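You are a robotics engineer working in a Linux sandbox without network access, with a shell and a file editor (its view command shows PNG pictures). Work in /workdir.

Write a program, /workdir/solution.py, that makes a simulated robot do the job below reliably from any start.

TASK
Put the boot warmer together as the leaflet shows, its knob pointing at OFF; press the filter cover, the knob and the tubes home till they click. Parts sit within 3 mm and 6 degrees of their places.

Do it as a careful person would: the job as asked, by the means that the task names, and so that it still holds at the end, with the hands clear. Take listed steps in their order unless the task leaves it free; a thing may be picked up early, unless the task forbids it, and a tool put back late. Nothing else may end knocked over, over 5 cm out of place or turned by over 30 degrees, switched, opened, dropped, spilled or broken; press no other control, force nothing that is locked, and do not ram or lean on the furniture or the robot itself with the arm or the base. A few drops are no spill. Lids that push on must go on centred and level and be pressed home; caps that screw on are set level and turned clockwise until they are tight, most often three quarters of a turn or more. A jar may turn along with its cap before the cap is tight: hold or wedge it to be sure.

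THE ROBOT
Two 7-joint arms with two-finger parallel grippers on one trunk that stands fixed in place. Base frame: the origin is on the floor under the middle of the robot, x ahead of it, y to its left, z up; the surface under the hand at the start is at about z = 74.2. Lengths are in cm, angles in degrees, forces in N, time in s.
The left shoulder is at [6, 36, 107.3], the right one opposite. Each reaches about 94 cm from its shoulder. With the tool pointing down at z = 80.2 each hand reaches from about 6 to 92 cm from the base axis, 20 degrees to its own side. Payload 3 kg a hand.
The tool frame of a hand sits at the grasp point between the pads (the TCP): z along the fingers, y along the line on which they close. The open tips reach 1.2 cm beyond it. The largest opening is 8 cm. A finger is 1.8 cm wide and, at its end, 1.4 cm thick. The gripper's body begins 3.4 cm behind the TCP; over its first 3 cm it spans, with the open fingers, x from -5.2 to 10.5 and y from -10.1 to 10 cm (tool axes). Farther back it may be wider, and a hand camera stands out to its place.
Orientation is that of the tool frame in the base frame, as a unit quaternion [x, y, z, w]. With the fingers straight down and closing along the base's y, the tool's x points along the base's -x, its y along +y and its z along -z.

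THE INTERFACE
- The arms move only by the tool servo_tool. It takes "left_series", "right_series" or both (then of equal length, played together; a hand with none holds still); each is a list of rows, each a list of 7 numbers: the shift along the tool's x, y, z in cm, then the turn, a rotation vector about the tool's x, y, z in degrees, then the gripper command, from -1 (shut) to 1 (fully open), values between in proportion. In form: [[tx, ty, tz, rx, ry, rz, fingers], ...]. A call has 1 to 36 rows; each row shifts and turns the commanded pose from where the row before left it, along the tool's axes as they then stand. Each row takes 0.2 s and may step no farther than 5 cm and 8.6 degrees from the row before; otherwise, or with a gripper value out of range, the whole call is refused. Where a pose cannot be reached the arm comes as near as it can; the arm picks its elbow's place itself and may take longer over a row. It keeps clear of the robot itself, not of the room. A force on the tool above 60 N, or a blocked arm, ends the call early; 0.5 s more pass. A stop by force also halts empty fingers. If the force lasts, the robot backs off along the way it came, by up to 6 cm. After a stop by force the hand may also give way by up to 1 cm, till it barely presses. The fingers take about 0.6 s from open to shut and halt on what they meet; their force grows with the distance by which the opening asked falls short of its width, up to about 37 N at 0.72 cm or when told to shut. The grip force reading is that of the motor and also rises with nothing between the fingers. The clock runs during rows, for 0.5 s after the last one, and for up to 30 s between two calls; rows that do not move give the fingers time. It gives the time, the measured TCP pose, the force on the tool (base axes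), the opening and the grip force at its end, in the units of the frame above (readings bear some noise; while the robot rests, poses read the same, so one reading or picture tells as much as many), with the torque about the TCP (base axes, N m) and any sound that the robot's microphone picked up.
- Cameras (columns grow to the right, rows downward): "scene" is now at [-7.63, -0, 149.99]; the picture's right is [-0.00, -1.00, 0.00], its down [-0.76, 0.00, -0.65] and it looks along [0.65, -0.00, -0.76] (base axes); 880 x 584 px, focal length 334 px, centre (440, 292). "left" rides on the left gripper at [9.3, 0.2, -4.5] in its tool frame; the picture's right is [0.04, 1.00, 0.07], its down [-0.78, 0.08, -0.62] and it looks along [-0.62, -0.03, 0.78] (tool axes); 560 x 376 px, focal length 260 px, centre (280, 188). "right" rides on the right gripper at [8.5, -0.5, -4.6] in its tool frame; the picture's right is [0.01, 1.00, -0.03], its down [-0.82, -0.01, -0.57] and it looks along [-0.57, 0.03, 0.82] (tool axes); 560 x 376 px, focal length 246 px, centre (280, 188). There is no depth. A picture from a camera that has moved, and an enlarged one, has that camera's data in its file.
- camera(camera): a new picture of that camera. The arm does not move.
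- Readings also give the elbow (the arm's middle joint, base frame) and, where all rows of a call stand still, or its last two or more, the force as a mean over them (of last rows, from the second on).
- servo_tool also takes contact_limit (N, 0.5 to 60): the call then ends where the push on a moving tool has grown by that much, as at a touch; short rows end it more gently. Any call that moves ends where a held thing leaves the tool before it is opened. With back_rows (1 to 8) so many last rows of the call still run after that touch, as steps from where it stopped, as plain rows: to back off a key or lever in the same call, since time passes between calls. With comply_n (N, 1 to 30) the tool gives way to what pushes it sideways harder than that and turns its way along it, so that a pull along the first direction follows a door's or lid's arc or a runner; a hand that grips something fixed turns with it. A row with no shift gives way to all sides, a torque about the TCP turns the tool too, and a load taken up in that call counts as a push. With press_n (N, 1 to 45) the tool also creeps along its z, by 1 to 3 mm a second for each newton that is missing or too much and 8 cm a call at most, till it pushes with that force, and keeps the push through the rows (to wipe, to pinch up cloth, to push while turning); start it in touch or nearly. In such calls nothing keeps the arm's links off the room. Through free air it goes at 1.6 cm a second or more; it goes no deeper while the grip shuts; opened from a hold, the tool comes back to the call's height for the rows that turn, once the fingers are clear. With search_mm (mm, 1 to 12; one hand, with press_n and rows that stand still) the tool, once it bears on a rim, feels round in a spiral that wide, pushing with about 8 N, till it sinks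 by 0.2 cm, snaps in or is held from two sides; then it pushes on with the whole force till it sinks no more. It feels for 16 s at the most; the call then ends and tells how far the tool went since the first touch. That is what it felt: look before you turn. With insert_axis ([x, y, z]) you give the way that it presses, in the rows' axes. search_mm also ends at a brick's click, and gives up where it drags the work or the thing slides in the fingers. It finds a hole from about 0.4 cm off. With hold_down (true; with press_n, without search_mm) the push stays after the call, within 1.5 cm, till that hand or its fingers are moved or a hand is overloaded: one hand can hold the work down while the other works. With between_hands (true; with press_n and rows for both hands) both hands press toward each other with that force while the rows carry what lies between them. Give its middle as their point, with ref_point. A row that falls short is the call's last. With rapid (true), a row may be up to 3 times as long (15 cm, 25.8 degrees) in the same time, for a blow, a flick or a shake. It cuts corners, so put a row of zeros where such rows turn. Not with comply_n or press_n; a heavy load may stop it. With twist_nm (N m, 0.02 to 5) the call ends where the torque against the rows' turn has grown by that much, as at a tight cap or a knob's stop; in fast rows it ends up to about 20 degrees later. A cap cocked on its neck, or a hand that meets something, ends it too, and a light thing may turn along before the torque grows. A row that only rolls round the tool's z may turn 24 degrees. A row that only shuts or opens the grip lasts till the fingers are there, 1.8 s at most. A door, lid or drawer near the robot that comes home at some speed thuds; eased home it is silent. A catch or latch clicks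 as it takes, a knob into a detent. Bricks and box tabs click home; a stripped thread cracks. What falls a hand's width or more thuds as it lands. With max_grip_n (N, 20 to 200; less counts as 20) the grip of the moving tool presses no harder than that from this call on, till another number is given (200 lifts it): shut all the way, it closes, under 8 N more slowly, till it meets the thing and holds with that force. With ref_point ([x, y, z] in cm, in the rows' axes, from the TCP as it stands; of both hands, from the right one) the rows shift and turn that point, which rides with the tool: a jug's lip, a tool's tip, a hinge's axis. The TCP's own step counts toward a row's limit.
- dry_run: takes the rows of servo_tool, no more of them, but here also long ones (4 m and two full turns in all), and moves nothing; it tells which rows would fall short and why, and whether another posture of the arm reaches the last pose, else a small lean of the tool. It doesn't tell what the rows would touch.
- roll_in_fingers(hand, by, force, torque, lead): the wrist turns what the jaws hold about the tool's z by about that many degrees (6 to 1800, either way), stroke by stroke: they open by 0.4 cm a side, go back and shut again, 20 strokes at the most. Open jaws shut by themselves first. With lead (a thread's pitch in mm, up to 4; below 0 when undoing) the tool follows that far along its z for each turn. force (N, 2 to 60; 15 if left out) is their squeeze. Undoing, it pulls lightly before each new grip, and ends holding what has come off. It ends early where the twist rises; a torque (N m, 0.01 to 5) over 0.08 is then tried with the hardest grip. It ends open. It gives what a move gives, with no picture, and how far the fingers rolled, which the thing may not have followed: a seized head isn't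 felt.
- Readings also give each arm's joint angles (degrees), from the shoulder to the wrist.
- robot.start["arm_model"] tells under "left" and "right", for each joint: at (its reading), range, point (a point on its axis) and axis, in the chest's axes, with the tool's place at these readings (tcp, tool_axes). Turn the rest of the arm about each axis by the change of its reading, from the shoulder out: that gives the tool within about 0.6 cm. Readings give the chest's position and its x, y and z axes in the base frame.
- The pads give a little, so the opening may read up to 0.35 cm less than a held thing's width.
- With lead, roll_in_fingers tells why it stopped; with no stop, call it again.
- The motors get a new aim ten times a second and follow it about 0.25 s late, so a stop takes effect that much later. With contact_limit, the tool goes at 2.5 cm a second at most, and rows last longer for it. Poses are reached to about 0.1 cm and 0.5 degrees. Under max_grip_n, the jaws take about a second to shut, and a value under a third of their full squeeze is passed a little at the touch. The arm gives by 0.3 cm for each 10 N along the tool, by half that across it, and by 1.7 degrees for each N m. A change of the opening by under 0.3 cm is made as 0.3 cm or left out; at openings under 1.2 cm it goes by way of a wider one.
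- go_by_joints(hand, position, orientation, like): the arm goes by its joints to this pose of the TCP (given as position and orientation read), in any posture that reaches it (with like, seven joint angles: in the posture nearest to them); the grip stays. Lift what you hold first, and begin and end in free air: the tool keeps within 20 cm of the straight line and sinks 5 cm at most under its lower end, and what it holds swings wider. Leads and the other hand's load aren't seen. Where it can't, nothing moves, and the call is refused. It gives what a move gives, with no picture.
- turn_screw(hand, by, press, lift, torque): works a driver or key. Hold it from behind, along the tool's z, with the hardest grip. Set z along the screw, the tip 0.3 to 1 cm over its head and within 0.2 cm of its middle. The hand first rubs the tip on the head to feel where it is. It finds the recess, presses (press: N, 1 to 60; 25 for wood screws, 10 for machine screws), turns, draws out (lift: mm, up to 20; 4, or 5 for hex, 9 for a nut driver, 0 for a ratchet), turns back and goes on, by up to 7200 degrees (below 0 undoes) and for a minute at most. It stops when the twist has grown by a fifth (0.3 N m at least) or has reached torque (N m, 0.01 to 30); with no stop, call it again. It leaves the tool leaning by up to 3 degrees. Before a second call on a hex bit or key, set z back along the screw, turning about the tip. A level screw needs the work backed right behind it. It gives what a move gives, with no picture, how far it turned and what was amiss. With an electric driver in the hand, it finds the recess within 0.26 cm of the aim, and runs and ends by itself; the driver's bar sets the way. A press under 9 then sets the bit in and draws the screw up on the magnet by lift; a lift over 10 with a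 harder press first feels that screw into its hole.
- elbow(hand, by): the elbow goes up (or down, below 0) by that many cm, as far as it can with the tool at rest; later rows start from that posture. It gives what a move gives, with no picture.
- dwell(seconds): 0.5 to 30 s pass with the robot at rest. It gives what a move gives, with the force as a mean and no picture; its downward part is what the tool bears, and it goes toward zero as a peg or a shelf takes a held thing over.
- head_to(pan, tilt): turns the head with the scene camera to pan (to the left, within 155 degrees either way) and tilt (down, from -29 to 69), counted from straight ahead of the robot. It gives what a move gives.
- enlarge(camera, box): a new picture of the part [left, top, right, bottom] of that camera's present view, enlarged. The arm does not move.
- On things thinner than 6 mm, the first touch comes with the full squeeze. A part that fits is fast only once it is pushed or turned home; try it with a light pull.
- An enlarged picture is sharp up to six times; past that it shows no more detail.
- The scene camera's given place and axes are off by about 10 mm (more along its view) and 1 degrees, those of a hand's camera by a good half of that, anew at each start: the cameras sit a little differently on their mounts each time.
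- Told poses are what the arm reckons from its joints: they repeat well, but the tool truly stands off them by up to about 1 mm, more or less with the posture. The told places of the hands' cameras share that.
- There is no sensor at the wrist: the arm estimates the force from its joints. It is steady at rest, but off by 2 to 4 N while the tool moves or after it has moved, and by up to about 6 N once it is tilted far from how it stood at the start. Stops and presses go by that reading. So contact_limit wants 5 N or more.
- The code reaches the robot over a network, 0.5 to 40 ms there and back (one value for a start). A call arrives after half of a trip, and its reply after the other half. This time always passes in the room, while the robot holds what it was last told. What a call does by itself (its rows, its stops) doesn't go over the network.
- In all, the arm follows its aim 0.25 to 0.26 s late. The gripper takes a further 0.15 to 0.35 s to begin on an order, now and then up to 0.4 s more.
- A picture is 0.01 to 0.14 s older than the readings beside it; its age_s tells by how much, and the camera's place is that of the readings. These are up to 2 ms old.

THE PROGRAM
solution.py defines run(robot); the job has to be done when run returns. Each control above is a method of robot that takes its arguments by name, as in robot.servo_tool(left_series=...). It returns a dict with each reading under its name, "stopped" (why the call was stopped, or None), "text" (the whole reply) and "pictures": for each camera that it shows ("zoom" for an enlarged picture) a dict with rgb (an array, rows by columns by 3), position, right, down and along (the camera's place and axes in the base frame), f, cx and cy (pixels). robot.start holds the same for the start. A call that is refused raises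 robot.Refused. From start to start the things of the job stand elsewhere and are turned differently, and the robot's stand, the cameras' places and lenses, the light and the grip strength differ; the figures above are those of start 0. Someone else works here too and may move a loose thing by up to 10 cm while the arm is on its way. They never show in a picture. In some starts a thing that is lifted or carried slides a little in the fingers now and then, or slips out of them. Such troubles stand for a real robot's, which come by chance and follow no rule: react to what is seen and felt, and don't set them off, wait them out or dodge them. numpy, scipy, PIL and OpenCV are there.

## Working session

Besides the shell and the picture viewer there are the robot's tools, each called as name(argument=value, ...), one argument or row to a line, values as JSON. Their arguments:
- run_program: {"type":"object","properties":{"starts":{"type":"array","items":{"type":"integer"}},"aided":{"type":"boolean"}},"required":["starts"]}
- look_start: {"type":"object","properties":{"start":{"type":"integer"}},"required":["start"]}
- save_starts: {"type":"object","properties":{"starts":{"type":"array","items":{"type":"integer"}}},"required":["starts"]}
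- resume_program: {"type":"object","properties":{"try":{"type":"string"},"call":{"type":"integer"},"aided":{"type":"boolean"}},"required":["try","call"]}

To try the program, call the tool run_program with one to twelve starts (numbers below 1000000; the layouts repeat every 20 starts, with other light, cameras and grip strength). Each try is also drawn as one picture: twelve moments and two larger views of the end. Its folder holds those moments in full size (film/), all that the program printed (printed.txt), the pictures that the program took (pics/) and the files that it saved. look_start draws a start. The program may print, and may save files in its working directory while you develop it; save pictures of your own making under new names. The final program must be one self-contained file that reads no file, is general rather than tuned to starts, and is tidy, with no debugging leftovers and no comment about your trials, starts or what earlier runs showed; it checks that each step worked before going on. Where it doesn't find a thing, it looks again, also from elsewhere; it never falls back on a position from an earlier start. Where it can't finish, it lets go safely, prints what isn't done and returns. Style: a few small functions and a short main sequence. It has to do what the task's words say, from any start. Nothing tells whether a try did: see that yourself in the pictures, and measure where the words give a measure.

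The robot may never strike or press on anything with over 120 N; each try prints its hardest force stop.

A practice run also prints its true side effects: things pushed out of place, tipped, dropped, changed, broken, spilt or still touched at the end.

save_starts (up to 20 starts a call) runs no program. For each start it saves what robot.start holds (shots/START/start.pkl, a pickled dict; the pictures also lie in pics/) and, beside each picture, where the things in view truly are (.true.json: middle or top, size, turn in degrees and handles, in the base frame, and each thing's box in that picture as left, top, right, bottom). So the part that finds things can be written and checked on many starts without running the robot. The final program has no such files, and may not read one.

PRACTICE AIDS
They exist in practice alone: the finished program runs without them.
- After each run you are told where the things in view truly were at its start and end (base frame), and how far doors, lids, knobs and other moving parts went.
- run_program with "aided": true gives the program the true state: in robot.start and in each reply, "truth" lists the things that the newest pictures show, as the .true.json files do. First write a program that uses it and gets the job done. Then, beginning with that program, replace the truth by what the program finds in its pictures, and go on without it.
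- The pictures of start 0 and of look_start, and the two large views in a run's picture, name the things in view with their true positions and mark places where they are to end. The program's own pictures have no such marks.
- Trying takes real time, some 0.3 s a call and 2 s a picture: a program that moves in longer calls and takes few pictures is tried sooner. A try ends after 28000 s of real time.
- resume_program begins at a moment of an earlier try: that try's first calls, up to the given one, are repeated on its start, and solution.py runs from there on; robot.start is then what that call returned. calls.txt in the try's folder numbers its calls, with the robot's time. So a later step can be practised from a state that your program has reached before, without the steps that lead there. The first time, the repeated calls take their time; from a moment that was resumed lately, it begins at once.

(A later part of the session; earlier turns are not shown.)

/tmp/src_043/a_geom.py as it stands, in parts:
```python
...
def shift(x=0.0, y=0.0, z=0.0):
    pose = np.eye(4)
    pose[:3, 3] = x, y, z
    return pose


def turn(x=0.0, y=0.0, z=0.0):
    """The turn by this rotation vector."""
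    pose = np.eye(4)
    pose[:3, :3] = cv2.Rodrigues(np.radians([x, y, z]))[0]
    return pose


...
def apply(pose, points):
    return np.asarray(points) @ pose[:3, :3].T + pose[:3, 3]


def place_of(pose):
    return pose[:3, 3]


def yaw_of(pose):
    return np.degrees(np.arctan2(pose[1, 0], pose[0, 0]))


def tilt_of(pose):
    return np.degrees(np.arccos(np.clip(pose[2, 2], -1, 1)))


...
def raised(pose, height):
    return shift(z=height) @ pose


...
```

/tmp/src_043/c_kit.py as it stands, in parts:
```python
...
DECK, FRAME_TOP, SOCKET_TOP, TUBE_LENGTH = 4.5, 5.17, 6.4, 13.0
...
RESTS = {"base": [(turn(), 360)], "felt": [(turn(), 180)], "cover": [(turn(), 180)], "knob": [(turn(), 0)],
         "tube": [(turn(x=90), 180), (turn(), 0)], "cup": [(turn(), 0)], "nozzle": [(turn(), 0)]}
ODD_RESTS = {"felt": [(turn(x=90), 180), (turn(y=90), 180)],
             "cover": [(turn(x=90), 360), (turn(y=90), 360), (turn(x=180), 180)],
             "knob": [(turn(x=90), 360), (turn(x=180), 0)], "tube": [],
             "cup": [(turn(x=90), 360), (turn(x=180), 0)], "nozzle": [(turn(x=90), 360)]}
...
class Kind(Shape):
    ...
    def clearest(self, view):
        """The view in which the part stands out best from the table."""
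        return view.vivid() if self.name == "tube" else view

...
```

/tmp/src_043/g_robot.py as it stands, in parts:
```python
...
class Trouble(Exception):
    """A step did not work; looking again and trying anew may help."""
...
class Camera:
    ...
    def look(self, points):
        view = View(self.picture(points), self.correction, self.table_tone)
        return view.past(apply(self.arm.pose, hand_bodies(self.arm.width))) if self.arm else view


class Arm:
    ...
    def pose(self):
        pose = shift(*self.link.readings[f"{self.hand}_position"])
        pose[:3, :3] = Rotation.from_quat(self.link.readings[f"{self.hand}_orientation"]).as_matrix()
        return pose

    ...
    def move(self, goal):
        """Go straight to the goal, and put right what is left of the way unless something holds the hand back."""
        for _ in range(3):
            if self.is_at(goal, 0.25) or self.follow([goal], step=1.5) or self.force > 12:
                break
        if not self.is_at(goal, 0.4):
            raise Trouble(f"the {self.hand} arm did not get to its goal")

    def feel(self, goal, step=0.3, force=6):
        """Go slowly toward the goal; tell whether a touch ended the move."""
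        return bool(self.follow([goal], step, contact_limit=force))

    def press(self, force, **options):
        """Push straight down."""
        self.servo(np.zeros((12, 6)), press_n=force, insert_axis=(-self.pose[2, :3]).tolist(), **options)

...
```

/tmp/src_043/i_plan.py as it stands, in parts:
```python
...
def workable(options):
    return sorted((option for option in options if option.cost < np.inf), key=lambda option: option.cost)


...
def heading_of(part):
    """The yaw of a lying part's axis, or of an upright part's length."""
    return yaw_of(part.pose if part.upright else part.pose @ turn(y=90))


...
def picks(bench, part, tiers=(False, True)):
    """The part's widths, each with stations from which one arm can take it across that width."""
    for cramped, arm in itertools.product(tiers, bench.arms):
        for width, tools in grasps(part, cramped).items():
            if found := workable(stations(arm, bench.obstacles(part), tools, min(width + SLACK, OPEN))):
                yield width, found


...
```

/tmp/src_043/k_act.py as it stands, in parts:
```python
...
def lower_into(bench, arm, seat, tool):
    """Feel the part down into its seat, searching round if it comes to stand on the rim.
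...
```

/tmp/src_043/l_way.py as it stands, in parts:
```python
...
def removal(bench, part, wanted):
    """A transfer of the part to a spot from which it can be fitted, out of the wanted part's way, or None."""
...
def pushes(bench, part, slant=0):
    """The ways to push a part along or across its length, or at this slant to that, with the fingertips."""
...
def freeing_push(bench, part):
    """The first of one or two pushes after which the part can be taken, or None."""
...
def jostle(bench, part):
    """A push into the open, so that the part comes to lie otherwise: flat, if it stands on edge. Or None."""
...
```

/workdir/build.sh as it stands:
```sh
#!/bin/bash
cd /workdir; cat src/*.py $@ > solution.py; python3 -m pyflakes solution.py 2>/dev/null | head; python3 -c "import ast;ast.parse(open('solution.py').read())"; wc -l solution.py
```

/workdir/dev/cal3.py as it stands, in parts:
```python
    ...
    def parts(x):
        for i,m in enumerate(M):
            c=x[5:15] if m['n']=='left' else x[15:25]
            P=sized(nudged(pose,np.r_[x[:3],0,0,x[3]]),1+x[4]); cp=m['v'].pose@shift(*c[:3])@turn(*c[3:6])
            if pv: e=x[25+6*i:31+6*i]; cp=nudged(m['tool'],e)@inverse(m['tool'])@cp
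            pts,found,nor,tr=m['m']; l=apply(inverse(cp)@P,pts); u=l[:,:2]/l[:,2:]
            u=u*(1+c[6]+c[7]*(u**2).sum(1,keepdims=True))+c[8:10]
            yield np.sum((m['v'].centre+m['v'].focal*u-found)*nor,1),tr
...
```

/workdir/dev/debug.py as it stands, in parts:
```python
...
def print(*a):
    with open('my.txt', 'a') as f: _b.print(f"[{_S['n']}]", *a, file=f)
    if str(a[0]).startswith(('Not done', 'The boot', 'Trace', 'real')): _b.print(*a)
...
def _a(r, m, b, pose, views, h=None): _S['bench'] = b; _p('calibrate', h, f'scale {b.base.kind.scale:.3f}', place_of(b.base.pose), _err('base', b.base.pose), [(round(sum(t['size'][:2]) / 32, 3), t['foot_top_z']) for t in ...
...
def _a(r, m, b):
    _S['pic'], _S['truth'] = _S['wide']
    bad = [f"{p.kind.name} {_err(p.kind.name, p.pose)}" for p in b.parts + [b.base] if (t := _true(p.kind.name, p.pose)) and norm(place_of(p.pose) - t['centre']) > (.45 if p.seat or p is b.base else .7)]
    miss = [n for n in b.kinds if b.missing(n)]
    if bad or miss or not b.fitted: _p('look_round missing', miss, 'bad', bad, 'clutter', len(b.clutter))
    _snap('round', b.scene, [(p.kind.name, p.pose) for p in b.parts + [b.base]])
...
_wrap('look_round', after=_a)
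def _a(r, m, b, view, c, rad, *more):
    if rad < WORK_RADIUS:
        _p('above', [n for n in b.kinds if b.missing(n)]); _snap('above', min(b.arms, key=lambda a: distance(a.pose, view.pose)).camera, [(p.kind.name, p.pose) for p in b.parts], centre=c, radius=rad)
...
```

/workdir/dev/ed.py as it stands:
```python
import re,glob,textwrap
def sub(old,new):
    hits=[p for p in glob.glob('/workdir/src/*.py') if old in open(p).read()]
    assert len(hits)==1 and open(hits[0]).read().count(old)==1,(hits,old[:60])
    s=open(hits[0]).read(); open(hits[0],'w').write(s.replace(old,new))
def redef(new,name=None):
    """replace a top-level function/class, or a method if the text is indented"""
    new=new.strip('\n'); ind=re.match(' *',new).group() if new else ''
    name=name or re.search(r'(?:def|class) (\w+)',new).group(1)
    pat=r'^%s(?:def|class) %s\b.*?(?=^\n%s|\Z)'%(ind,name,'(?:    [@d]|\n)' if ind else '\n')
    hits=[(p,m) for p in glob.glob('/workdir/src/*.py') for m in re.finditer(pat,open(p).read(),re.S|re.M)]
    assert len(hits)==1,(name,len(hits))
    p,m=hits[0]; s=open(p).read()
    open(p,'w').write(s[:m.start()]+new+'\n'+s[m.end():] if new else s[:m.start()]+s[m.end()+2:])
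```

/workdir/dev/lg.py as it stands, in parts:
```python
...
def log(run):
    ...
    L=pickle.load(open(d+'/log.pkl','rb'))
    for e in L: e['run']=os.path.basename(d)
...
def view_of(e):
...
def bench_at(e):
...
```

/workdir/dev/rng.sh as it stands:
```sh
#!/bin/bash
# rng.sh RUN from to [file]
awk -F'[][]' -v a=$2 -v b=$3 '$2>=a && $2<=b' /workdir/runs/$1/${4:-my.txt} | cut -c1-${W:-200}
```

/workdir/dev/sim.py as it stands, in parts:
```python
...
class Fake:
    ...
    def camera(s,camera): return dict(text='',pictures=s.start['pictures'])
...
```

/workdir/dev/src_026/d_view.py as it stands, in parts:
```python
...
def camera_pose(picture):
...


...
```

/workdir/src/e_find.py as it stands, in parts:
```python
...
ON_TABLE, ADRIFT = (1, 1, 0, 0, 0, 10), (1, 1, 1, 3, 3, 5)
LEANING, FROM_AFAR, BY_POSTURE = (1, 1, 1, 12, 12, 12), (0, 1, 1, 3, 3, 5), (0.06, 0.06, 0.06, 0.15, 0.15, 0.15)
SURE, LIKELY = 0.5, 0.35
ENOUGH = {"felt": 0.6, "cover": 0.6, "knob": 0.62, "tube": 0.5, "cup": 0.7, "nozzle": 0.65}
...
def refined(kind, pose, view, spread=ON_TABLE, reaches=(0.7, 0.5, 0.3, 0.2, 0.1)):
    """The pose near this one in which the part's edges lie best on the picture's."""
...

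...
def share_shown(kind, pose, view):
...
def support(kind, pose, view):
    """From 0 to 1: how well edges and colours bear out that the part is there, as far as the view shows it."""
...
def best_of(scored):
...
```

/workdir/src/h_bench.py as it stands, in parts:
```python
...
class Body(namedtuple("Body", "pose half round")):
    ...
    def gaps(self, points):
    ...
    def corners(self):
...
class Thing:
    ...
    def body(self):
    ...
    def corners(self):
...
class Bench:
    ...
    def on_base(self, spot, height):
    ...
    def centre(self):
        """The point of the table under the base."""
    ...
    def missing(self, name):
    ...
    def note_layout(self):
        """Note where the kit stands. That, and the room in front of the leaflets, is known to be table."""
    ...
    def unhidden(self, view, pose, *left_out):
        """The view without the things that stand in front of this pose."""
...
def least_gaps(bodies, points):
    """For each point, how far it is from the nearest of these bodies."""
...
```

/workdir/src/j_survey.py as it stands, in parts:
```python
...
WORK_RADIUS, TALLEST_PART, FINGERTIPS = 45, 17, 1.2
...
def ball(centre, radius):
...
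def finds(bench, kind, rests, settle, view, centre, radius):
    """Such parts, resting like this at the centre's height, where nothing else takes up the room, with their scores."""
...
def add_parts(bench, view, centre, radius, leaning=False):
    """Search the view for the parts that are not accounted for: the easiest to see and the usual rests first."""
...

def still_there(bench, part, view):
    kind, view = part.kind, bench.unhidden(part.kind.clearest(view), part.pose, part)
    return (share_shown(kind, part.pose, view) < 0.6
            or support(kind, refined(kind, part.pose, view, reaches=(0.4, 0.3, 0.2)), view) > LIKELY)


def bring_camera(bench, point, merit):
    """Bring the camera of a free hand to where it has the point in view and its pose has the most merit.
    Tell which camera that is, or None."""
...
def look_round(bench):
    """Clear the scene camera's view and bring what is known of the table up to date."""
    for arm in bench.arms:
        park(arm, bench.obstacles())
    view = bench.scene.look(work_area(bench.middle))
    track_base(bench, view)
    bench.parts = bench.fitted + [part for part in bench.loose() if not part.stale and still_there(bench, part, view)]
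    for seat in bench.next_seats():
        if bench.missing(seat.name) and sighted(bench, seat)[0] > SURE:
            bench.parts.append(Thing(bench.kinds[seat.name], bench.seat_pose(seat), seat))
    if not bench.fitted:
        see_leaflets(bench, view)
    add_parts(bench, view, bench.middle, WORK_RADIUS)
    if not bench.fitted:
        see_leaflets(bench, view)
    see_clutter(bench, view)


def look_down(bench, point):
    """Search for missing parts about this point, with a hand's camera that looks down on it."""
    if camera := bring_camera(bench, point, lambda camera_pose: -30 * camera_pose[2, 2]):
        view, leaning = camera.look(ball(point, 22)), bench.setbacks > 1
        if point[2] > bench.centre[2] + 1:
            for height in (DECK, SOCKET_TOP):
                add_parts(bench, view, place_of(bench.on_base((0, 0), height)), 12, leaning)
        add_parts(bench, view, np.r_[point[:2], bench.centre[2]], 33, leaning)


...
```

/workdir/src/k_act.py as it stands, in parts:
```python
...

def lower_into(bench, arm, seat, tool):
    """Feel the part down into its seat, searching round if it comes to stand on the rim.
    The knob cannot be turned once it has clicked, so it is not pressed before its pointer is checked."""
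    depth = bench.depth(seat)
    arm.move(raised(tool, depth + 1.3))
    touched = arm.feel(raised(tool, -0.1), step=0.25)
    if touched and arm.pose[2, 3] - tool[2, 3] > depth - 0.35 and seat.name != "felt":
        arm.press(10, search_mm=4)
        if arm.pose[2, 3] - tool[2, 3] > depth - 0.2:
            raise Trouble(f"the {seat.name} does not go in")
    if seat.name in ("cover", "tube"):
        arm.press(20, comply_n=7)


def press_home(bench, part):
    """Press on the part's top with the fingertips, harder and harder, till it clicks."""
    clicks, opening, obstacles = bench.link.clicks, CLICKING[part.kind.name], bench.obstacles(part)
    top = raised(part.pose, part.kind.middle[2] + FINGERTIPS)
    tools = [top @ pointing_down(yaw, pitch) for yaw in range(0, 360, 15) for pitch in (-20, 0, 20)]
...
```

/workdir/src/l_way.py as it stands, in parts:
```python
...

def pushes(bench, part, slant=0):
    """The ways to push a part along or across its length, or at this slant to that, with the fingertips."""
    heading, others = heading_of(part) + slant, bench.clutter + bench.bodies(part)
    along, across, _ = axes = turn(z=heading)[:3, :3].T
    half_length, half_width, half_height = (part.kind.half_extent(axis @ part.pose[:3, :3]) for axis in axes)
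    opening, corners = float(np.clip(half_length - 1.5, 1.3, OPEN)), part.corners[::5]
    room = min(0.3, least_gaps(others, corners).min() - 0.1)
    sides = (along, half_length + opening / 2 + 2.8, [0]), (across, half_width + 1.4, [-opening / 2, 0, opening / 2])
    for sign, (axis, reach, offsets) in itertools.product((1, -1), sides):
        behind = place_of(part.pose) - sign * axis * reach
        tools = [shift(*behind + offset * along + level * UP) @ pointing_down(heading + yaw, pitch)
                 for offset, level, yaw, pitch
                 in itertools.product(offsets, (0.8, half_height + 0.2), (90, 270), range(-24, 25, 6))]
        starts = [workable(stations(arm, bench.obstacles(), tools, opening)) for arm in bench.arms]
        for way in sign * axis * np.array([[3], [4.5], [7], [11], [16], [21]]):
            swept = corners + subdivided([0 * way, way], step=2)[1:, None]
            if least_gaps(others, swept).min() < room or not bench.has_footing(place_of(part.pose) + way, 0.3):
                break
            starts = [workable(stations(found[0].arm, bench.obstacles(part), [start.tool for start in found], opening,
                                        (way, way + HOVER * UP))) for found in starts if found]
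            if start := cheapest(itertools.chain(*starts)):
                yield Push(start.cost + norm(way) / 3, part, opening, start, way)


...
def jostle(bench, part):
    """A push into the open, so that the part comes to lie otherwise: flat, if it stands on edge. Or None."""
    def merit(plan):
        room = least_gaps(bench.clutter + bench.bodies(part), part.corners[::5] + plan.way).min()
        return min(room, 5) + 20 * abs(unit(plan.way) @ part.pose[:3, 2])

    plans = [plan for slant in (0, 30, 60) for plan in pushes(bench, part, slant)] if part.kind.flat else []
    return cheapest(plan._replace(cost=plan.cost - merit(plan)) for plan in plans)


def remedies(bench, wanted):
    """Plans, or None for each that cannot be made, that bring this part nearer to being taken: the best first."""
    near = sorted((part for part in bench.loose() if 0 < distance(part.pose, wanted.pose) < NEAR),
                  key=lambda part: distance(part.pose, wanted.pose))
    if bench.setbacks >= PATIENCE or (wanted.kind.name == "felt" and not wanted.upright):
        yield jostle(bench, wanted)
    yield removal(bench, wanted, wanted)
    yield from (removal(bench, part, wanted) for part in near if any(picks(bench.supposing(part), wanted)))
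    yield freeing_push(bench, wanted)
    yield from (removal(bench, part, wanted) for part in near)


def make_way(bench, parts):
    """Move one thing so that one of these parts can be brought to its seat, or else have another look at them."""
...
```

```bash
cd /workdir && grep -n "lowered" runs/044_start166/my.txt; n=$(grep "lowered" runs/044_start166/my.txt | grep 1.79 | sed 's/^\[\([0-9]*\)\].*/\1/'); W=230 dev/rng.sh 044_start166 $((n-20)) $((n+8)) | grep -v go_by_joints; W=230 dev/rng.sh 044_start166 $((n-5)) $((n+3)) mycalls.txt; cd dev; python3 lg.py 044_start166:540,546
```

```text
16:[60]  lowered [ 0.01 -0.02 -0.11]
24:[79]  lowered [-0.49 -0.27 -0.06]
45:[117]  lowered [ 0.4  -0.33  0.43]
139:[237]  lowered [-0.13  0.07  0.2 ]
157:[284]  lowered [0.02 0.15 0.12]
169:[313]  lowered [ 0.18 -0.34  1.79]
[295]  close s0.75 moved [-0.19  0.38  0.  ] err [-0.18  0.42  0.05] tilt 90.0/90
[301]  hold s0.87 w 3.37 slid [-0.04  0.34  0.03] [ 0.02 -0.01 -0.17] err [-0.41  0.06 -0.39] tilt 0.1/179
[301]  seat s0.00 False
[302]  seat s0.00 False
[308]  hold s0.82 w 3.34 slid [-0.22  0.05  0.11] [-0.01 -0.08  0.04] err [-0.53  0.08 -0.18] tilt 0.4/177
[308]  seat s0.00 False
[309]  seat s0.00 False
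[312] ! servo_tool r {'press_n': 10, 'search_mm': 4}  [] pos [70.92, -20.25, 92.33] F [2.4, -0.2, 10.1] w 3.34
[313]  lowered [ 0.18 -0.34  1.79]
[315] ! servo_tool r {}  ['heard: thud'] pos [70.74, -20.17, 98.07] F [-0.6, -0.6, 2.1] w 4.05
[320] look_round missing [] bad ['tube err [ 2.39 -7.44  4.43] tilt 0.0/100'] clutter 18
[321]  sighted tube scene s0.12 shown 0.70 off [0.   0.05 1.9 ] [-1.  -1.8  0. ] err [ 2.39 -7.39  6.33] tilt 2.1/100
[321]  inspect False
[321] Setback: the tube does not sit right.
[308] t=None enlarge right
[309] t=None enlarge right
[310] t=1187.2 servo_tool r {}  [] pos [70.82, -19.93, 94.0] F [-1.6, -0.2, 2.1] w 3.34
[311] t=1189.5 servo_tool r {'contact_limit': 6} hand): the force on the tool changed by as much as was asked [] pos [70.8, -19.95, 92.47] F [0.4, -1.2, 2.7] w 3.34
[312] t=1206.6 servo_tool r {'press_n': 10, 'search_mm': 4}  [] pos [70.92, -20.25, 92.33] F [2.4, -0.2, 10.1] w 3.34the right tool went since the first touch: [0.11, -0.31, -0.13]
[313] t=1209.5 servo_tool r {'press_n': 20}  [] pos [70.96, -20.24, 92.33] F [0.7, -0.9, 20.2] w 3.34
[314] t=1211.2 servo_tool r {}  [] pos [70.97, -20.26, 92.33] F [0.1, -1.0, 1.8] w 4.05
[315] t=1212.7 servo_tool r {}  ['heard: thud'] pos [70.74, -20.17, 98.07] F [-0.6, -0.6, 2.1] w 4.05
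[316] t=1213.5 servo_tool r {}  [] pos [70.97, -20.3, 99.0] F [-0.4, -0.1, 1.3] w 4.05
```

View /tmp/v.png

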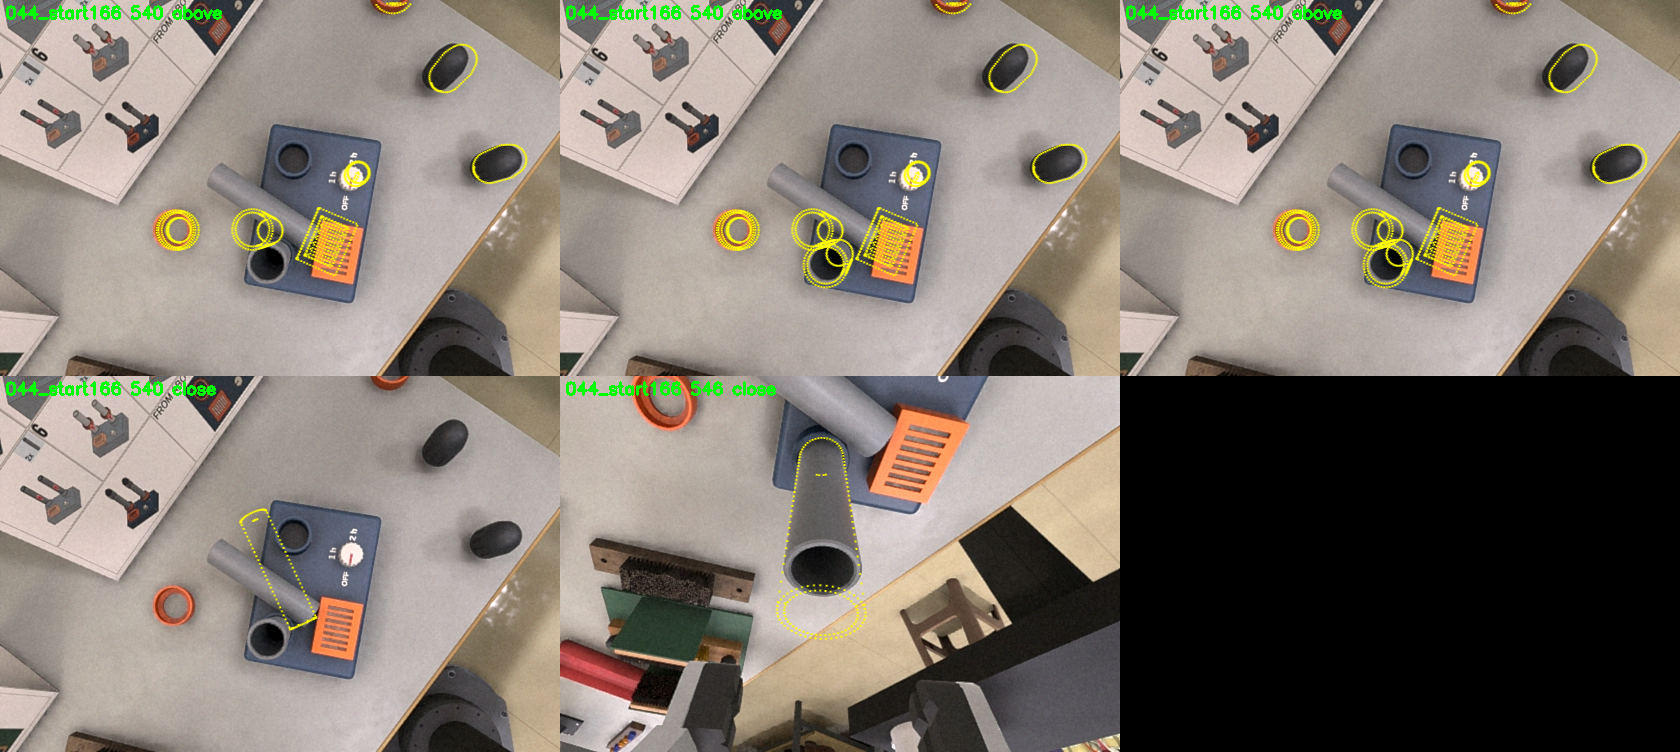

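```bash
cd /workdir/dev && python3 - <<'EOF'
from ed import *
sub("(0.06, 0.06, 0.06, 0.15, 0.15, 0.15)", "(0.03, 0.03, 0.03, 0.05, 0.05, 0.05)")
redef('''def still_there(bench, part, view):
    """Whether the loose part is neither seen to be gone nor just the double of a fitted one that has been moved."""
    kind, view = part.kind, bench.unhidden(part.kind.clearest(view), part.pose, part)
    if part.stale or any(twin.kind is kind and twin.body.gaps(place_of(part.pose)) < 0 for twin in bench.fitted):
        return False
    return (share_shown(kind, part.pose, view) < 0.6
            or support(kind, refined(kind, part.pose, view, reaches=(0.4, 0.3, 0.2)), view) > LIKELY)
''')
sub("if not part.stale and still_there(bench, part, view)]", "if still_there(bench, part, view)]")
redef('''def lower_into(bench, arm, seat, tool):
    """Feel the part down into its seat, searching round if it comes to stand on the rim.
    The knob cannot be turned once it has clicked, so it is not pressed before its pointer is checked."""
    def way_left():
        return arm.pose[2, 3] - tool[2, 3]

    depth = bench.depth(seat)
    arm.move(raised(tool, depth + 1.3))
    touched = arm.feel(raised(tool, -0.1), step=0.25)
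    on_rim = touched and way_left() > depth - 0.35 and seat.name != "felt"
    if on_rim:
        arm.press(10, search_mm=4)
        on_rim = way_left() > depth - 0.2
    if not on_rim and seat.name in ("cover", "tube"):
        arm.press(20, comply_n=7)
    if on_rim or way_left() > max(depth - 0.9, 1.1):
        raise Trouble(f"the {seat.name} does not go in")
''')
EOF
cd /workdir; dev/sum.sh 044_start172; grep -n "no way" runs/044_start172/my.txt | head
```

```text
== 044_start172
48:nozL0>away (55 servo_tool l {} stopped in row 5 (left hand): the held thing left the tool []) 58:felL15 ok 76:covR15 srch ok 97:knoL0 srch  ok 121:tubR47 (129 servo_tool r {} stopped in row 8 (right hand): the held thing left the tool ['heard: thud']) <135 bad [tube err [-1.34 -0.27  0.07]]> 135:nozR0>away !152 no way was found to take the tube. !158 no way was found to take the tube. !164 no way was found to take the tube. !170 no way was found to take the tube. !177 no way was found to take the tube. !183 no way was found to take the tube. 187:PUSH tube [-2.95 -0.54  0.  ] 200:tubL17 ok 227:tubR40 ok 260:cupL0 !263 the cup does not lie as it was seen. 275:cupL0 ok 293:cupR0 ok 310:nozL0 ok 327:nozR0 ok 346 The boot warmer is put together. 347 VERDICT [] clicks 4 347 real 1467 s, cpu 356
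59:[152] Setback: no way was found to take the tube.
66:[158] Setback: no way was found to take the tube.
73:[164] Setback: no way was found to take the tube.
80:[170] Setback: no way was found to take the tube.
87:[177] Setback: no way was found to take the tube.
94:[183] Setback: no way was found to take the tube.
```

```bash
cd /workdir && grep -n "BY_POSTURE =\|BY_POSTURE$" src/*.py; grep -n -A8 "^def still_there" src/j_survey.py; grep -n -A18 "^def lower_into" src/k_act.py; W=200 dev/rng.sh 044_start172 129 205 | grep -v go_by_joints | head -50; ./build.sh; cd dev; python3 lg.py 044_start172:152 2>&1 | tail -3
```

```text
src/e_find.py:5:LEANING, FROM_AFAR, BY_POSTURE = (1, 1, 1, 12, 12, 12), (0, 1, 1, 3, 3, 5), (0.03, 0.03, 0.03, 0.05, 0.05, 0.05)
68:def still_there(bench, part, view):
69-    """Whether the loose part is neither seen to be gone nor just the double of a fitted one that has been moved."""
70-    kind, view = part.kind, bench.unhidden(part.kind.clearest(view), part.pose, part)
71-    if part.stale or any(twin.kind is kind and twin.body.gaps(place_of(part.pose)) < 0 for twin in bench.fitted):
72-        return False
73-    return (share_shown(kind, part.pose, view) < 0.6
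74-            or support(kind, refined(kind, part.pose, view, reaches=(0.4, 0.3, 0.2)), view) > LIKELY)
75-
76-
184:def lower_into(bench, arm, seat, tool):
185-    """Feel the part down into its seat, searching round if it comes to stand on the rim.
186-    The knob cannot be turned once it has clicked, so it is not pressed before its pointer is checked."""
187-    def way_left():
188-        return arm.pose[2, 3] - tool[2, 3]
189-
190-    depth = bench.depth(seat)
191-    arm.move(raised(tool, depth + 1.3))
192-    touched = arm.feel(raised(tool, -0.1), step=0.25)
193-    on_rim = touched and way_left() > depth - 0.35 and seat.name != "felt"
194-    if on_rim:
195-        arm.press(10, search_mm=4)
196-        on_rim = way_left() > depth - 0.2
197-    if not on_rim and seat.name in ("cover", "tube"):
198-        arm.press(20, comply_n=7)
199-    if on_rim or way_left() > max(depth - 0.9, 1.1):
200-        raise Trouble(f"the {seat.name} does not go in")
201-
202-
[129] ! servo_tool r {} stopped in row 8 (right hand): the held thing left the tool ['heard: thud'] pos [79.77, 2.79, 87.09] F [-1.0, 2.1, 3.4] w 0.0
[130] Setback: the tube slipped.
[134]  sighted tube scene s0.10 shown 0.70 off [0.   0.29 2.05] [ 0.   2.2 -0.2] err [ -2.63 -18.86  12.36] tilt 2.2/90
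[135]  sighted tube scene s0.13 shown 0.70 off [ 0.   -0.55  2.31] [-0.5  1.7 -0.4] err [-18.39   1.09  12.62] tilt 1.8/90
[135] look_round missing [] bad ['tube err [-1.34 -0.27  0.07] tilt 90.0/90'] clutter 12
[135] PICK nozzle right cost 0.2 lean 0 [63.94 -2.15 77.48] AWAY
[138]  close s0.95 moved [-0.01 -0.05  0.  ] err [ 0.02 -0.   -0.02] tilt 0.0/0
[150] look_round missing [] bad ['tube err [-1.34 -0.27  0.07] tilt 90.0/90'] clutter 12
[152] above ['tube']
[152] above []
[152] above []
[152] Setback: no way was found to take the tube.
[155]  sighted tube scene s0.10 shown 0.70 off [0.   0.31 2.04] [-0.   2.4 -0.1] err [ -2.63 -18.84  12.35] tilt 2.4/90
[156]  sighted tube scene s0.14 shown 0.70 off [ 0.   -0.58  2.41] [-0.1  1.4 -0.4] err [-18.39   1.06  12.72] tilt 1.4/90
[156] look_round missing [] bad ['tube err [-1.34 -0.24  0.07] tilt 90.0/90'] clutter 12
[158] above []
[158] above []
[158] above []
[158] Setback: no way was found to take the tube.
[161]  sighted tube scene s0.09 shown 0.70 off [0.   0.32 2.01] [ 0.   2.1 -0. ] err [ -2.63 -18.83  12.32] tilt 2.1/90
[162]  sighted tube scene s0.17 shown 0.70 off [ 0.   -0.67 -0.23] [ 0.8 -0.2  0.5] err [-18.39   0.97  10.08] tilt 0.9/90
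[162] look_round missing [] bad ['tube err [-1.34 -0.25  0.07] tilt 90.0/90'] clutter 12
[164] above []
[164] above []
[164] above []
[164] Setback: no way was found to take the tube.
[167]  sighted tube scene s0.10 shown 0.70 off [0.   0.32 2.06] [-0.1  2.4 -0.2] err [ -2.63 -18.83  12.37] tilt 2.4/90
[168]  sighted tube scene s0.13 shown 0.70 off [ 0.   -0.57  2.43] [-0.1  1.6 -0.3] err [-18.39   1.07  12.74] tilt 1.6/90
[168] look_round missing [] bad ['tube err [-1.33 -0.25  0.07] tilt 90.0/90'] clutter 11
[170] above []
[170] above []
[170] above []
[170] Setback: no way was found to take the tube.
[173]  sighted tube scene s0.09 shown 0.70 off [0.   0.33 2.03] [ 0.   2.3 -0.2] err [ -2.63 -18.82  12.34] tilt 2.3/90
[174]  sighted tube scene s0.13 shown 0.70 off [ 0.   -0.58  2.37] [-0.4  1.3 -0.2] err [-18.39   1.06  12.68] tilt 1.4/90
[174] look_round missing [] bad ['tube err [-1.34 -0.25  0.07] tilt 90.0/90'] clutter 12
[177] above []
[177] above []
[177] above []
[177] Setback: no way was found to take the tube.
[180]  sighted tube scene s0.09 shown 0.70 off [0.   0.33 2.02] [-0.   2.3 -0.1] err [ -2.63 -18.82  12.33] tilt 2.3/90
[181]  sighted tube scene s0.13 shown 0.70 off [ 0.   -0.57  2.44] [-0.2  1.6 -0.5] err [-18.39   1.08  12.75] tilt 1.6/90
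[181] look_round missing [] bad ['tube err [-1.33 -0.25  0.07] tilt 90.0/90'] clutter 12
[183] above []
[183] above []
[183] above []
[183] Setback: no way was found to take the tube.
[186]  sighted tube scene s0.10 shown 0.70 off [0.   0.27 1.97] [-0.1  2.   0.1] err [ -2.63 -18.88  12.27] tilt 2.0/90
[187]  sighted tube scene s0.13 shown 0.70 off [ 0.   -0.58  2.47] [-0.1  1.4 -0.4] err [-18.39   1.06  12.78] tilt 1.4/90
[187] look_round missing [] bad ['tube err [-1.32 -0.28  0.07] tilt 90.0/90'] clutter 11
2003 solution.py
```

View /tmp/v.png

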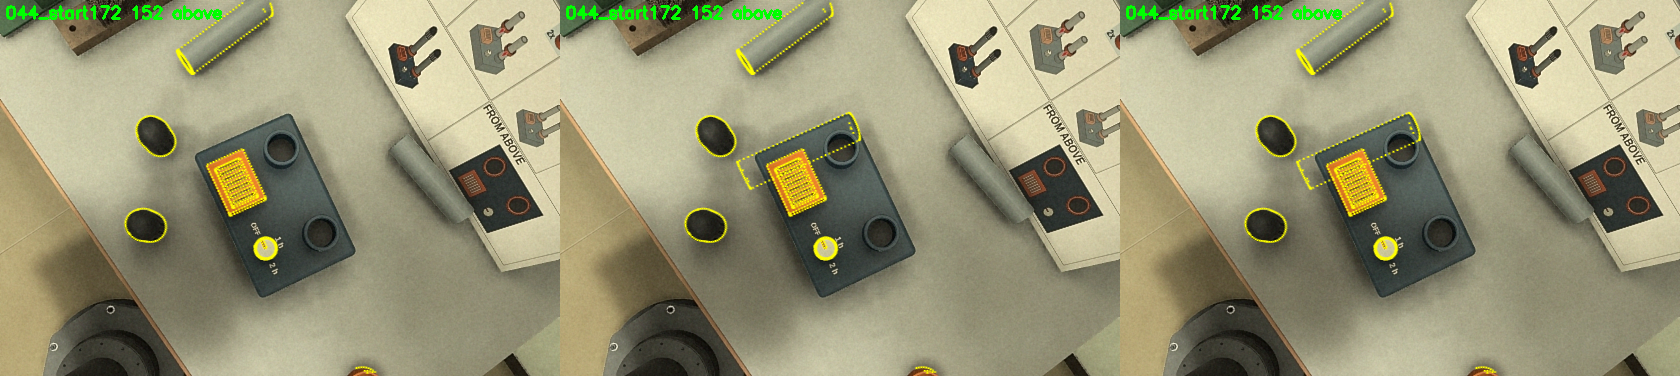

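```bash
cd /workdir/dev && python3 - <<'EOF'
from ed import *
redef('''def add_parts(bench, view, areas, leaning=False):
    """Search these areas, each a centre and a radius, for the parts that are not accounted for:
    the easiest to see and the usual rests first."""
    tiers = [(RESTS, settled), (ODD_RESTS, settled)] + leaning * [(RESTS, askew), (ODD_RESTS, askew)]
    for tier, name in itertools.product(tiers, ("cover", "cup", "nozzle", "knob", "tube", "felt")):
        while bench.missing(name):
            score, part = best_of(find for area in areas for find in finds(bench, bench.kinds[name], *tier, view, *area))
            if score < ENOUGH[name]:
                break
            bench.parts.append(part)
''')
redef('''def look_down(bench, point):
    """Search for missing parts about this point, with a hand's camera that looks down on it."""
    areas = [(np.r_[point[:2], bench.centre[2]], 33)]
    if point[2] > bench.centre[2] + 1:
        areas += [(place_of(bench.on_base((0, 0), height)), 12) for height in (DECK, SOCKET_TOP)]
    if camera := bring_camera(bench, point, lambda camera_pose: -30 * camera_pose[2, 2]):
        add_parts(bench, camera.look(ball(point, 22)), areas, leaning=bench.setbacks > 1)
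''')
sub("add_parts(bench, view, bench.middle, WORK_RADIUS)", "add_parts(bench, view, [(bench.middle, WORK_RADIUS)])")
s=open('debug.py').read()
s=s.replace("def _a(r, m, b, view, c, rad, *more):\n","def _a(r, m, b, view, areas, **more):\n    c, rad = areas[0]\n")
open('debug.py','w').write(s)
EOF
cd ..; ./build.sh; awk 'length>120{print FILENAME": "FNR}' src/*.py; cd dev; python3 - <<'EOF'
from lg import *
L=log('044_start172')
e=[e for e in L if e['n']==152][0]; b=bench_at(e); v=view_of(e)
for h,r in ((0,33),(DECK,12),(SOCKET_TOP,12)):
    print(h,[(round(s,2),place_of(p.pose)) for s,p in sorted(finds(b,b.kinds['tube'],RESTS,settled,v,place_of(b.on_base((0,0),h)),r),key=lambda x:-x[0])[:2]])
print([t['centre'] for t in e['truth'] if t['name']=='air tube'], [ (t['name'],t.get('centre'),t.get('size'),t.get('yaw')) for t in e['truth'] if 'leaf' in t['name']])
print([(place_of(l.pose),l.corners[[0,2]]) for l in b.leaflets])
EOF
python3 lg.py 044_start172:150,187; W=200 ./rng.sh 044_start172 187 215 | grep -v go_by_joints
```

```text
2003 solution.py
src/j_survey.py: 63
0 [(np.float64(0.81), array([86.56,  7.22, 75.77])), (np.float64(0.38), array([86.12,  6.06, 81.13]))]
4.5 [(np.float64(0.43), array([66.27, 23.25, 80.65])), (np.float64(0.37), array([69.49, 14.24, 80.65]))]
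6.4 [(np.float64(0.51), array([64.25, 22.09, 82.71])), (np.float64(0.43), array([66.29, 22.68, 82.71]))]
[[71.9, 39.6, 75.7], [86.6, 7.2, 75.7]] []
[(array([95.79, 77.85, 85.11]), array([[ 82.27,  46.55,  74.08],
       [ 77.04, 106.32,  74.08]])), (array([105.81,  12.16,  85.11]), array([[ 90.  , -10.62,  74.08],
       [ 89.22,  34.37,  74.08]]))]
[187]  sighted tube scene s0.13 shown 0.70 off [ 0.   -0.58  2.47] [-0.1  1.4 -0.4] err [-18.39   1.06  12.78] tilt 1.4/90
[187] look_round missing [] bad ['tube err [-1.32 -0.28  0.07] tilt 90.0/90'] clutter 11
[187] PUSH tube [-2.95 -0.54  0.  ]
[191]  close s0.61 moved [1.26 0.24 0.  ] err [-0.06 -0.03  0.07] tilt 90.0/90
[199]  sighted tube scene s0.09 shown 0.70 off [0.   0.32 2.05] [ 0.   2.4 -0.2] err [-10.13  14.87  12.36] tilt 2.4/90
[200]  sighted tube scene s0.19 shown 0.70 off [ 0.   -0.53 -0.34] [0.3 0.8 0.2] err [-11.19   2.41   9.97] tilt 0.9/90
[200] PICK tube left cost 14.6 lean 17 [71.72 39.44 75.77] to seat
[203]  close s0.70 moved [0.17 0.12 0.  ] err [-0.02 -0.04  0.07] tilt 90.0/90
[209]  hold s0.87 w 3.25 slid [-0.01 -0.02  0.02] [-0.    0.03  0.06] err [-0.07  0.1   0.08] tilt 0.2/0
[209]  seat s0.00 False
[210]  seat s0.00 False
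```

View /tmp/v.png

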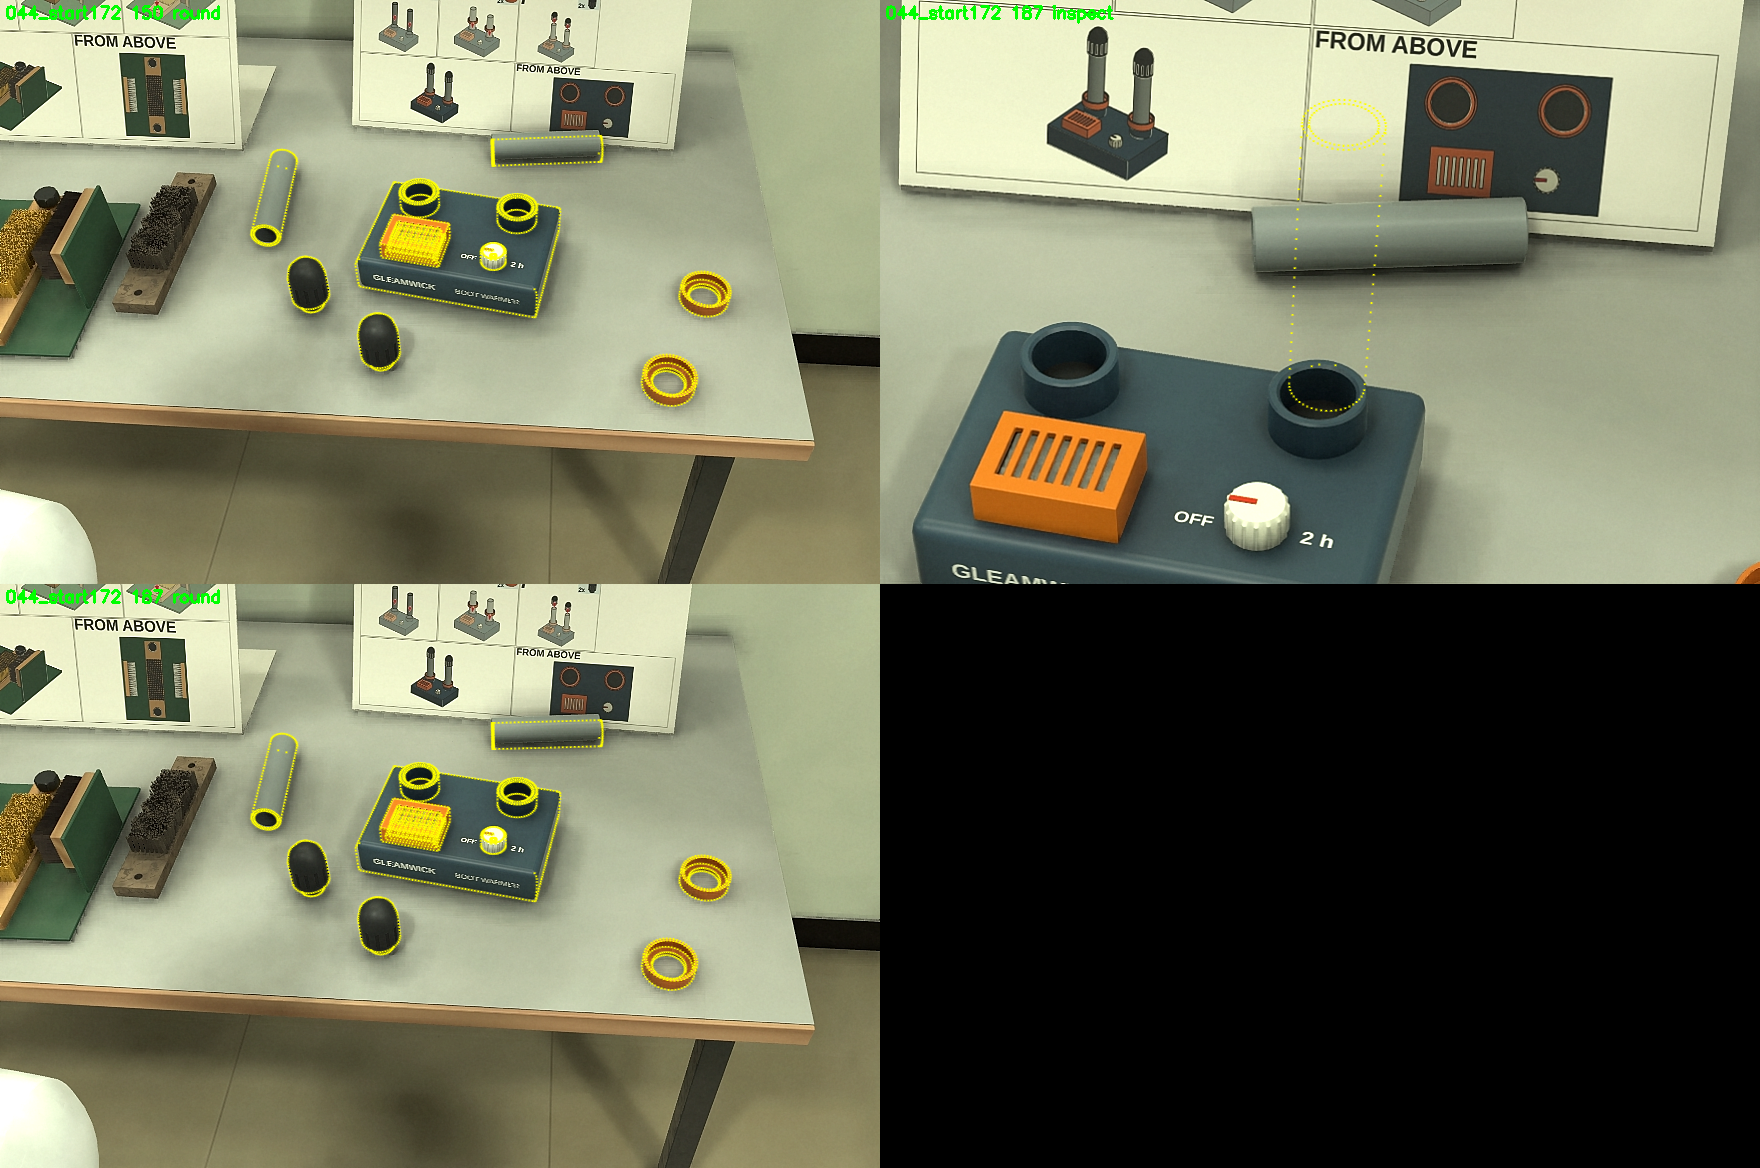

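```bash
cd /workdir/dev && python3 - <<'EOF'
from ed import *
try:
    sub("""        while bench.missing(name):
            score, part = best_of(find for area in areas for find in finds(bench, bench.kinds[name], *tier, view, *area))""",
"""        kind = bench.kinds[name]
        while bench.missing(name):
            score, part = best_of(find for area in areas for find in finds(bench, kind, *tier, view, *area))""")
except BaseException as e: print('already', e)
EOF
cd ..; ./build.sh; awk 'length>120{print FILENAME": "FNR}' src/*.py; cd dev; timeout 500 python3 - <<'EOF'
from lg import *
L=log('044_start172')
e=[e for e in L if e['n']==152][0]; b=bench_at(e); v=view_of(e)
b0=bench_at([e for e in L if e['tag']=='round'][2]); b0.note_layout(); b.layout,b.footing=b0.layout,b0.footing
s,p=best_of(finds(b,b.kinds['tube'],RESTS,settled,v,b.centre,33)); b.parts.append(p)
P=p.pose.copy(); print(heading_of(p), yaw_of(b.leaflets[1].pose))
for dx,dy,yaw in ((0,0,0),(-1.3,0,0),(-.6,0,0),(1.2,0,-9),(1.0,12,-9),(0,12,0)):
    p.pose=shift(dx,dy,0)@shift(*place_of(P))@turn(z=yaw)@shift(*-place_of(P))@P
    t=time.time(); F=workable(pushes(b,p))
    print(dx,dy,yaw,'gap',least_gaps(b.leaflets,p.corners).min().round(2),'picks',any(picks(b,p)),'pushes',[(f.way[:2],round(f.cost,1)) for f in F][:8])
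    r=freeing_push(b,p); print('   ->',r and r.way, f'{time.time()-t:.0f}s',flush=True)
EOF
```

```text
2004 solution.py
100.97959927052543 0.999999999999995
0 0 0 gap 0.68 picks False pushes []
   -> None 2s
-1.3 0 0 gap 1.92 picks False pushes [(array([ 0.57, -2.95]), np.float64(1.9)), (array([ 0.86, -4.42]), np.float64(2.4)), (array([ 1.33, -6.87]), np.float64(3.2))]
   -> None 6s
-0.6 0 0 gap 1.25 picks False pushes [(array([ 0.57, -2.95]), np.float64(1.9)), (array([ 0.86, -4.42]), np.float64(2.4))]
   -> None 5s
1.2 0 -9 gap 0.56 picks False pushes [(array([ 0.1, -3. ]), np.float64(2.7)), (array([ 0.16, -4.5 ]), np.float64(3.2)), (array([ 0.24, -7.  ]), np.float64(4.1)), (array([  0.38, -10.99]), np.float64(5.6))]
   -> None 7s
1.0 12 -9 gap 0.55 picks False pushes [(array([ 0.1, -3. ]), np.float64(2.4)), (array([ 0.16, -4.5 ]), np.float64(2.9)), (array([ 0.24, -7.  ]), np.float64(3.7)), (array([  0.38, -10.99]), np.float64(5.1)), (array([  0.55, -15.99]), np.float64(6.8))]
   -> None 8s
0 12 0 gap 0.48 picks False pushes []
   -> None 2s
```

```bash
cd /workdir/dev && python3 - <<'EOF'
from ed import *
sub('''def pushes(bench, part, slant=0):
    """The ways to push a part along or across its length, or at this slant to that, with the fingertips."""''',
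'''def pushes(bench, part, slant=0, veer=0):
    """The ways to push a part along or across its length, or at this slant to that.
    The fingertips veer aside by so many degrees and take it along by friction."""''')
sub("for way in sign * axis * np.array([[3], [4.5], [7], [11], [16], [21]]):", "for way in np.outer([3, 4.5, 7, 11, 16, 21], apply(turn(z=veer), sign * axis)):")
sub("""    plans = [plan for slant in (0, 30, 60) for plan in pushes(bench, part, slant)] if part.kind.flat else []
""","""    angles = [(0, 0), (30, 0), (60, 0)] if part.kind.flat else [] if part.upright else [(0, -35), (0, 35)]
    plans = [plan for slant, veer in angles for plan in pushes(bench, part, slant, veer)]
""")
sub("""    yield from (removal(bench, part, wanted) for part in near)
""","""    yield from (removal(bench, part, wanted) for part in near)
    if bench.setbacks and not any(picks(bench, wanted)):
        yield jostle(bench, wanted)
""")
EOF
cd ..; ./build.sh; awk 'length>120{print FILENAME": "FNR}' src/*.py; cd dev; timeout 500 python3 - <<'EOF'
from lg import *
L=log('044_start172')
e=[e for e in L if e['n']==152][0]; b=bench_at(e); v=view_of(e)
b0=bench_at([e for e in L if e['tag']=='round'][2]); b0.note_layout(); b.layout,b.footing=b0.layout,b0.footing
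s,p=best_of(finds(b,b.kinds['tube'],RESTS,settled,v,b.centre,33)); b.parts.append(p)
P=p.pose.copy()
for dx,dy,yaw in ((0,0,0),(-1.3,0,0),(1.2,0,-9),(1.7,0,-10),(1.0,12,-9),(0,12,0)):
    p.pose=shift(dx,dy,0)@shift(*place_of(P))@turn(z=yaw)@shift(*-place_of(P))@P
    t=time.time(); r=jostle(b,p); print(dx,dy,yaw,'gap',least_gaps(b.leaflets,p.corners).min().round(2),'   ->',r and (r.way,r.start.arm.hand,tilt_of(r.start.tool)), f'{time.time()-t:.0f}s',flush=True)
EOF
cd ..; ./build.sh dev/debug.py; sed -n 145,153p runs/044_start172/calls.txt | cut -c1-120
```

```text
2008 solution.py
0 0 0 gap 0.68    -> (array([-1.83, -4.11,  0.  ]), 'left', np.float64(174.0)) 1s
-1.3 0 0 gap 1.92    -> (array([-1.83, -4.11,  0.  ]), 'left', np.float64(174.0)) 1s
1.2 0 -9 gap 0.56    -> (array([-1.63, -2.52,  0.  ]), 'left', np.float64(162.0)) 1s
1.7 0 -10 gap 0.2    -> (array([-1.68, -2.49,  0.  ]), 'left', np.float64(156.0)) 1s
1.0 12 -9 gap 0.55    -> (array([-2.45, -3.77,  0.  ]), 'left', np.float64(162.0)) 1s
0 12 0 gap 0.48    -> (array([-1.83, -4.11,  0.  ]), 'left', np.float64(174.0)) 1s
2124 solution.py
145 447.9 s servo_tool
146 449.5 s servo_tool
147 457.4 s servo_tool
148 459.3 s servo_tool
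149 460.1 s servo_tool
150 460.1 s enlarge
151 484.4 s servo_tool
152 484.5 s enlarge
153 494.0 s servo_tool
```

```bash
cd /workdir && ./build.sh dev/debug.py && grep -c veer solution.py && ls runs | tail -3
```

```text
2124 solution.py
4
044_start178
045_start156
045_start166
```

resume_program(
  try="044_start172",
  call=150,
  aided=true,
)

```text
start 172: the program ran to its end; ended at 2168 s after 400 calls; force stops 0; side effects: none; picture: runs/046_start172/film.png
truly, at the start (base frame, cm): boot warmer base middle [65.4, 14.9, 77.5], turned -95.0 degrees; felt filter middle [46.0, 35.6, 74.9], turned -101.0 degrees; drip cup middle [63.4, -13.2, 74.8], turned 150.0 degrees; nozzle middle [55.9, 34.9, 77.5], turned -94.0 degrees; drip cup middle [50.6, -9.4, 74.8], turned -80.0 degrees; nozzle middle [63.9, -2.2, 77.5], turned -18.0 degrees; filter cover middle [81.8, -7.7, 75.1], turned 157.0 degrees; timer knob middle [72.0, 33.6, 74.9], turned -173.0 degrees; air tube middle [71.9, 39.6, 75.7], turned -82.0 degrees; air tube middle [83.3, 4.7, 75.7], turned 169.0 degrees; worn sole brush middle [63.4, 50.4, 76.1], turned -87.0 degrees
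truly, at the end (base frame, cm): boot warmer base middle [65.3, 14.9, 77.5], turned -95.0 degrees; felt filter middle [62.2, 19.4, 79.8], turned 85.0 degrees; drip cup middle [69.3, -5.1, 74.8], turned 135.0 degrees; nozzle middle [56.3, 30.5, 77.5], turned -109.0 degrees; drip cup middle [81.3, -9.0, 74.8], turned 5.0 degrees; nozzle middle [49.3, 20.9, 77.5], turned 8.0 degrees; filter cover middle [62.2, 19.4, 80.0], turned 85.0 degrees; timer knob middle [61.2, 10.5, 79.8], turned -95.0 degrees; air tube middle [55.3, -7.2, 75.7], turned 1.0 degrees; air tube middle [86.6, 7.2, 75.7], turned 11.0 degrees; thumb nut middle [46.5, 64.2, 77.4], turned -85.0 degrees; boot scraper middle [56.1, 65.1, 78.7], turned -85.0 degrees; new sole brush middle [56.1, 65.1, 76.9], turned -85.0 degrees
truly, parts that move: light switch rocker turns from -7 (shut) to 7 (open) degrees: 7 at the start, 7 to 7 on the way, 7 at the end
Not done: a felt is not fitted; a cover is not fitted; a knob is not fitted; a tube is not fitted; a tube is not fitted; a cup is not fitted; a cup is not fitted; a nozzle is not fitted; a nozzle is not fitted.
real 1570 s, cpu 766
```

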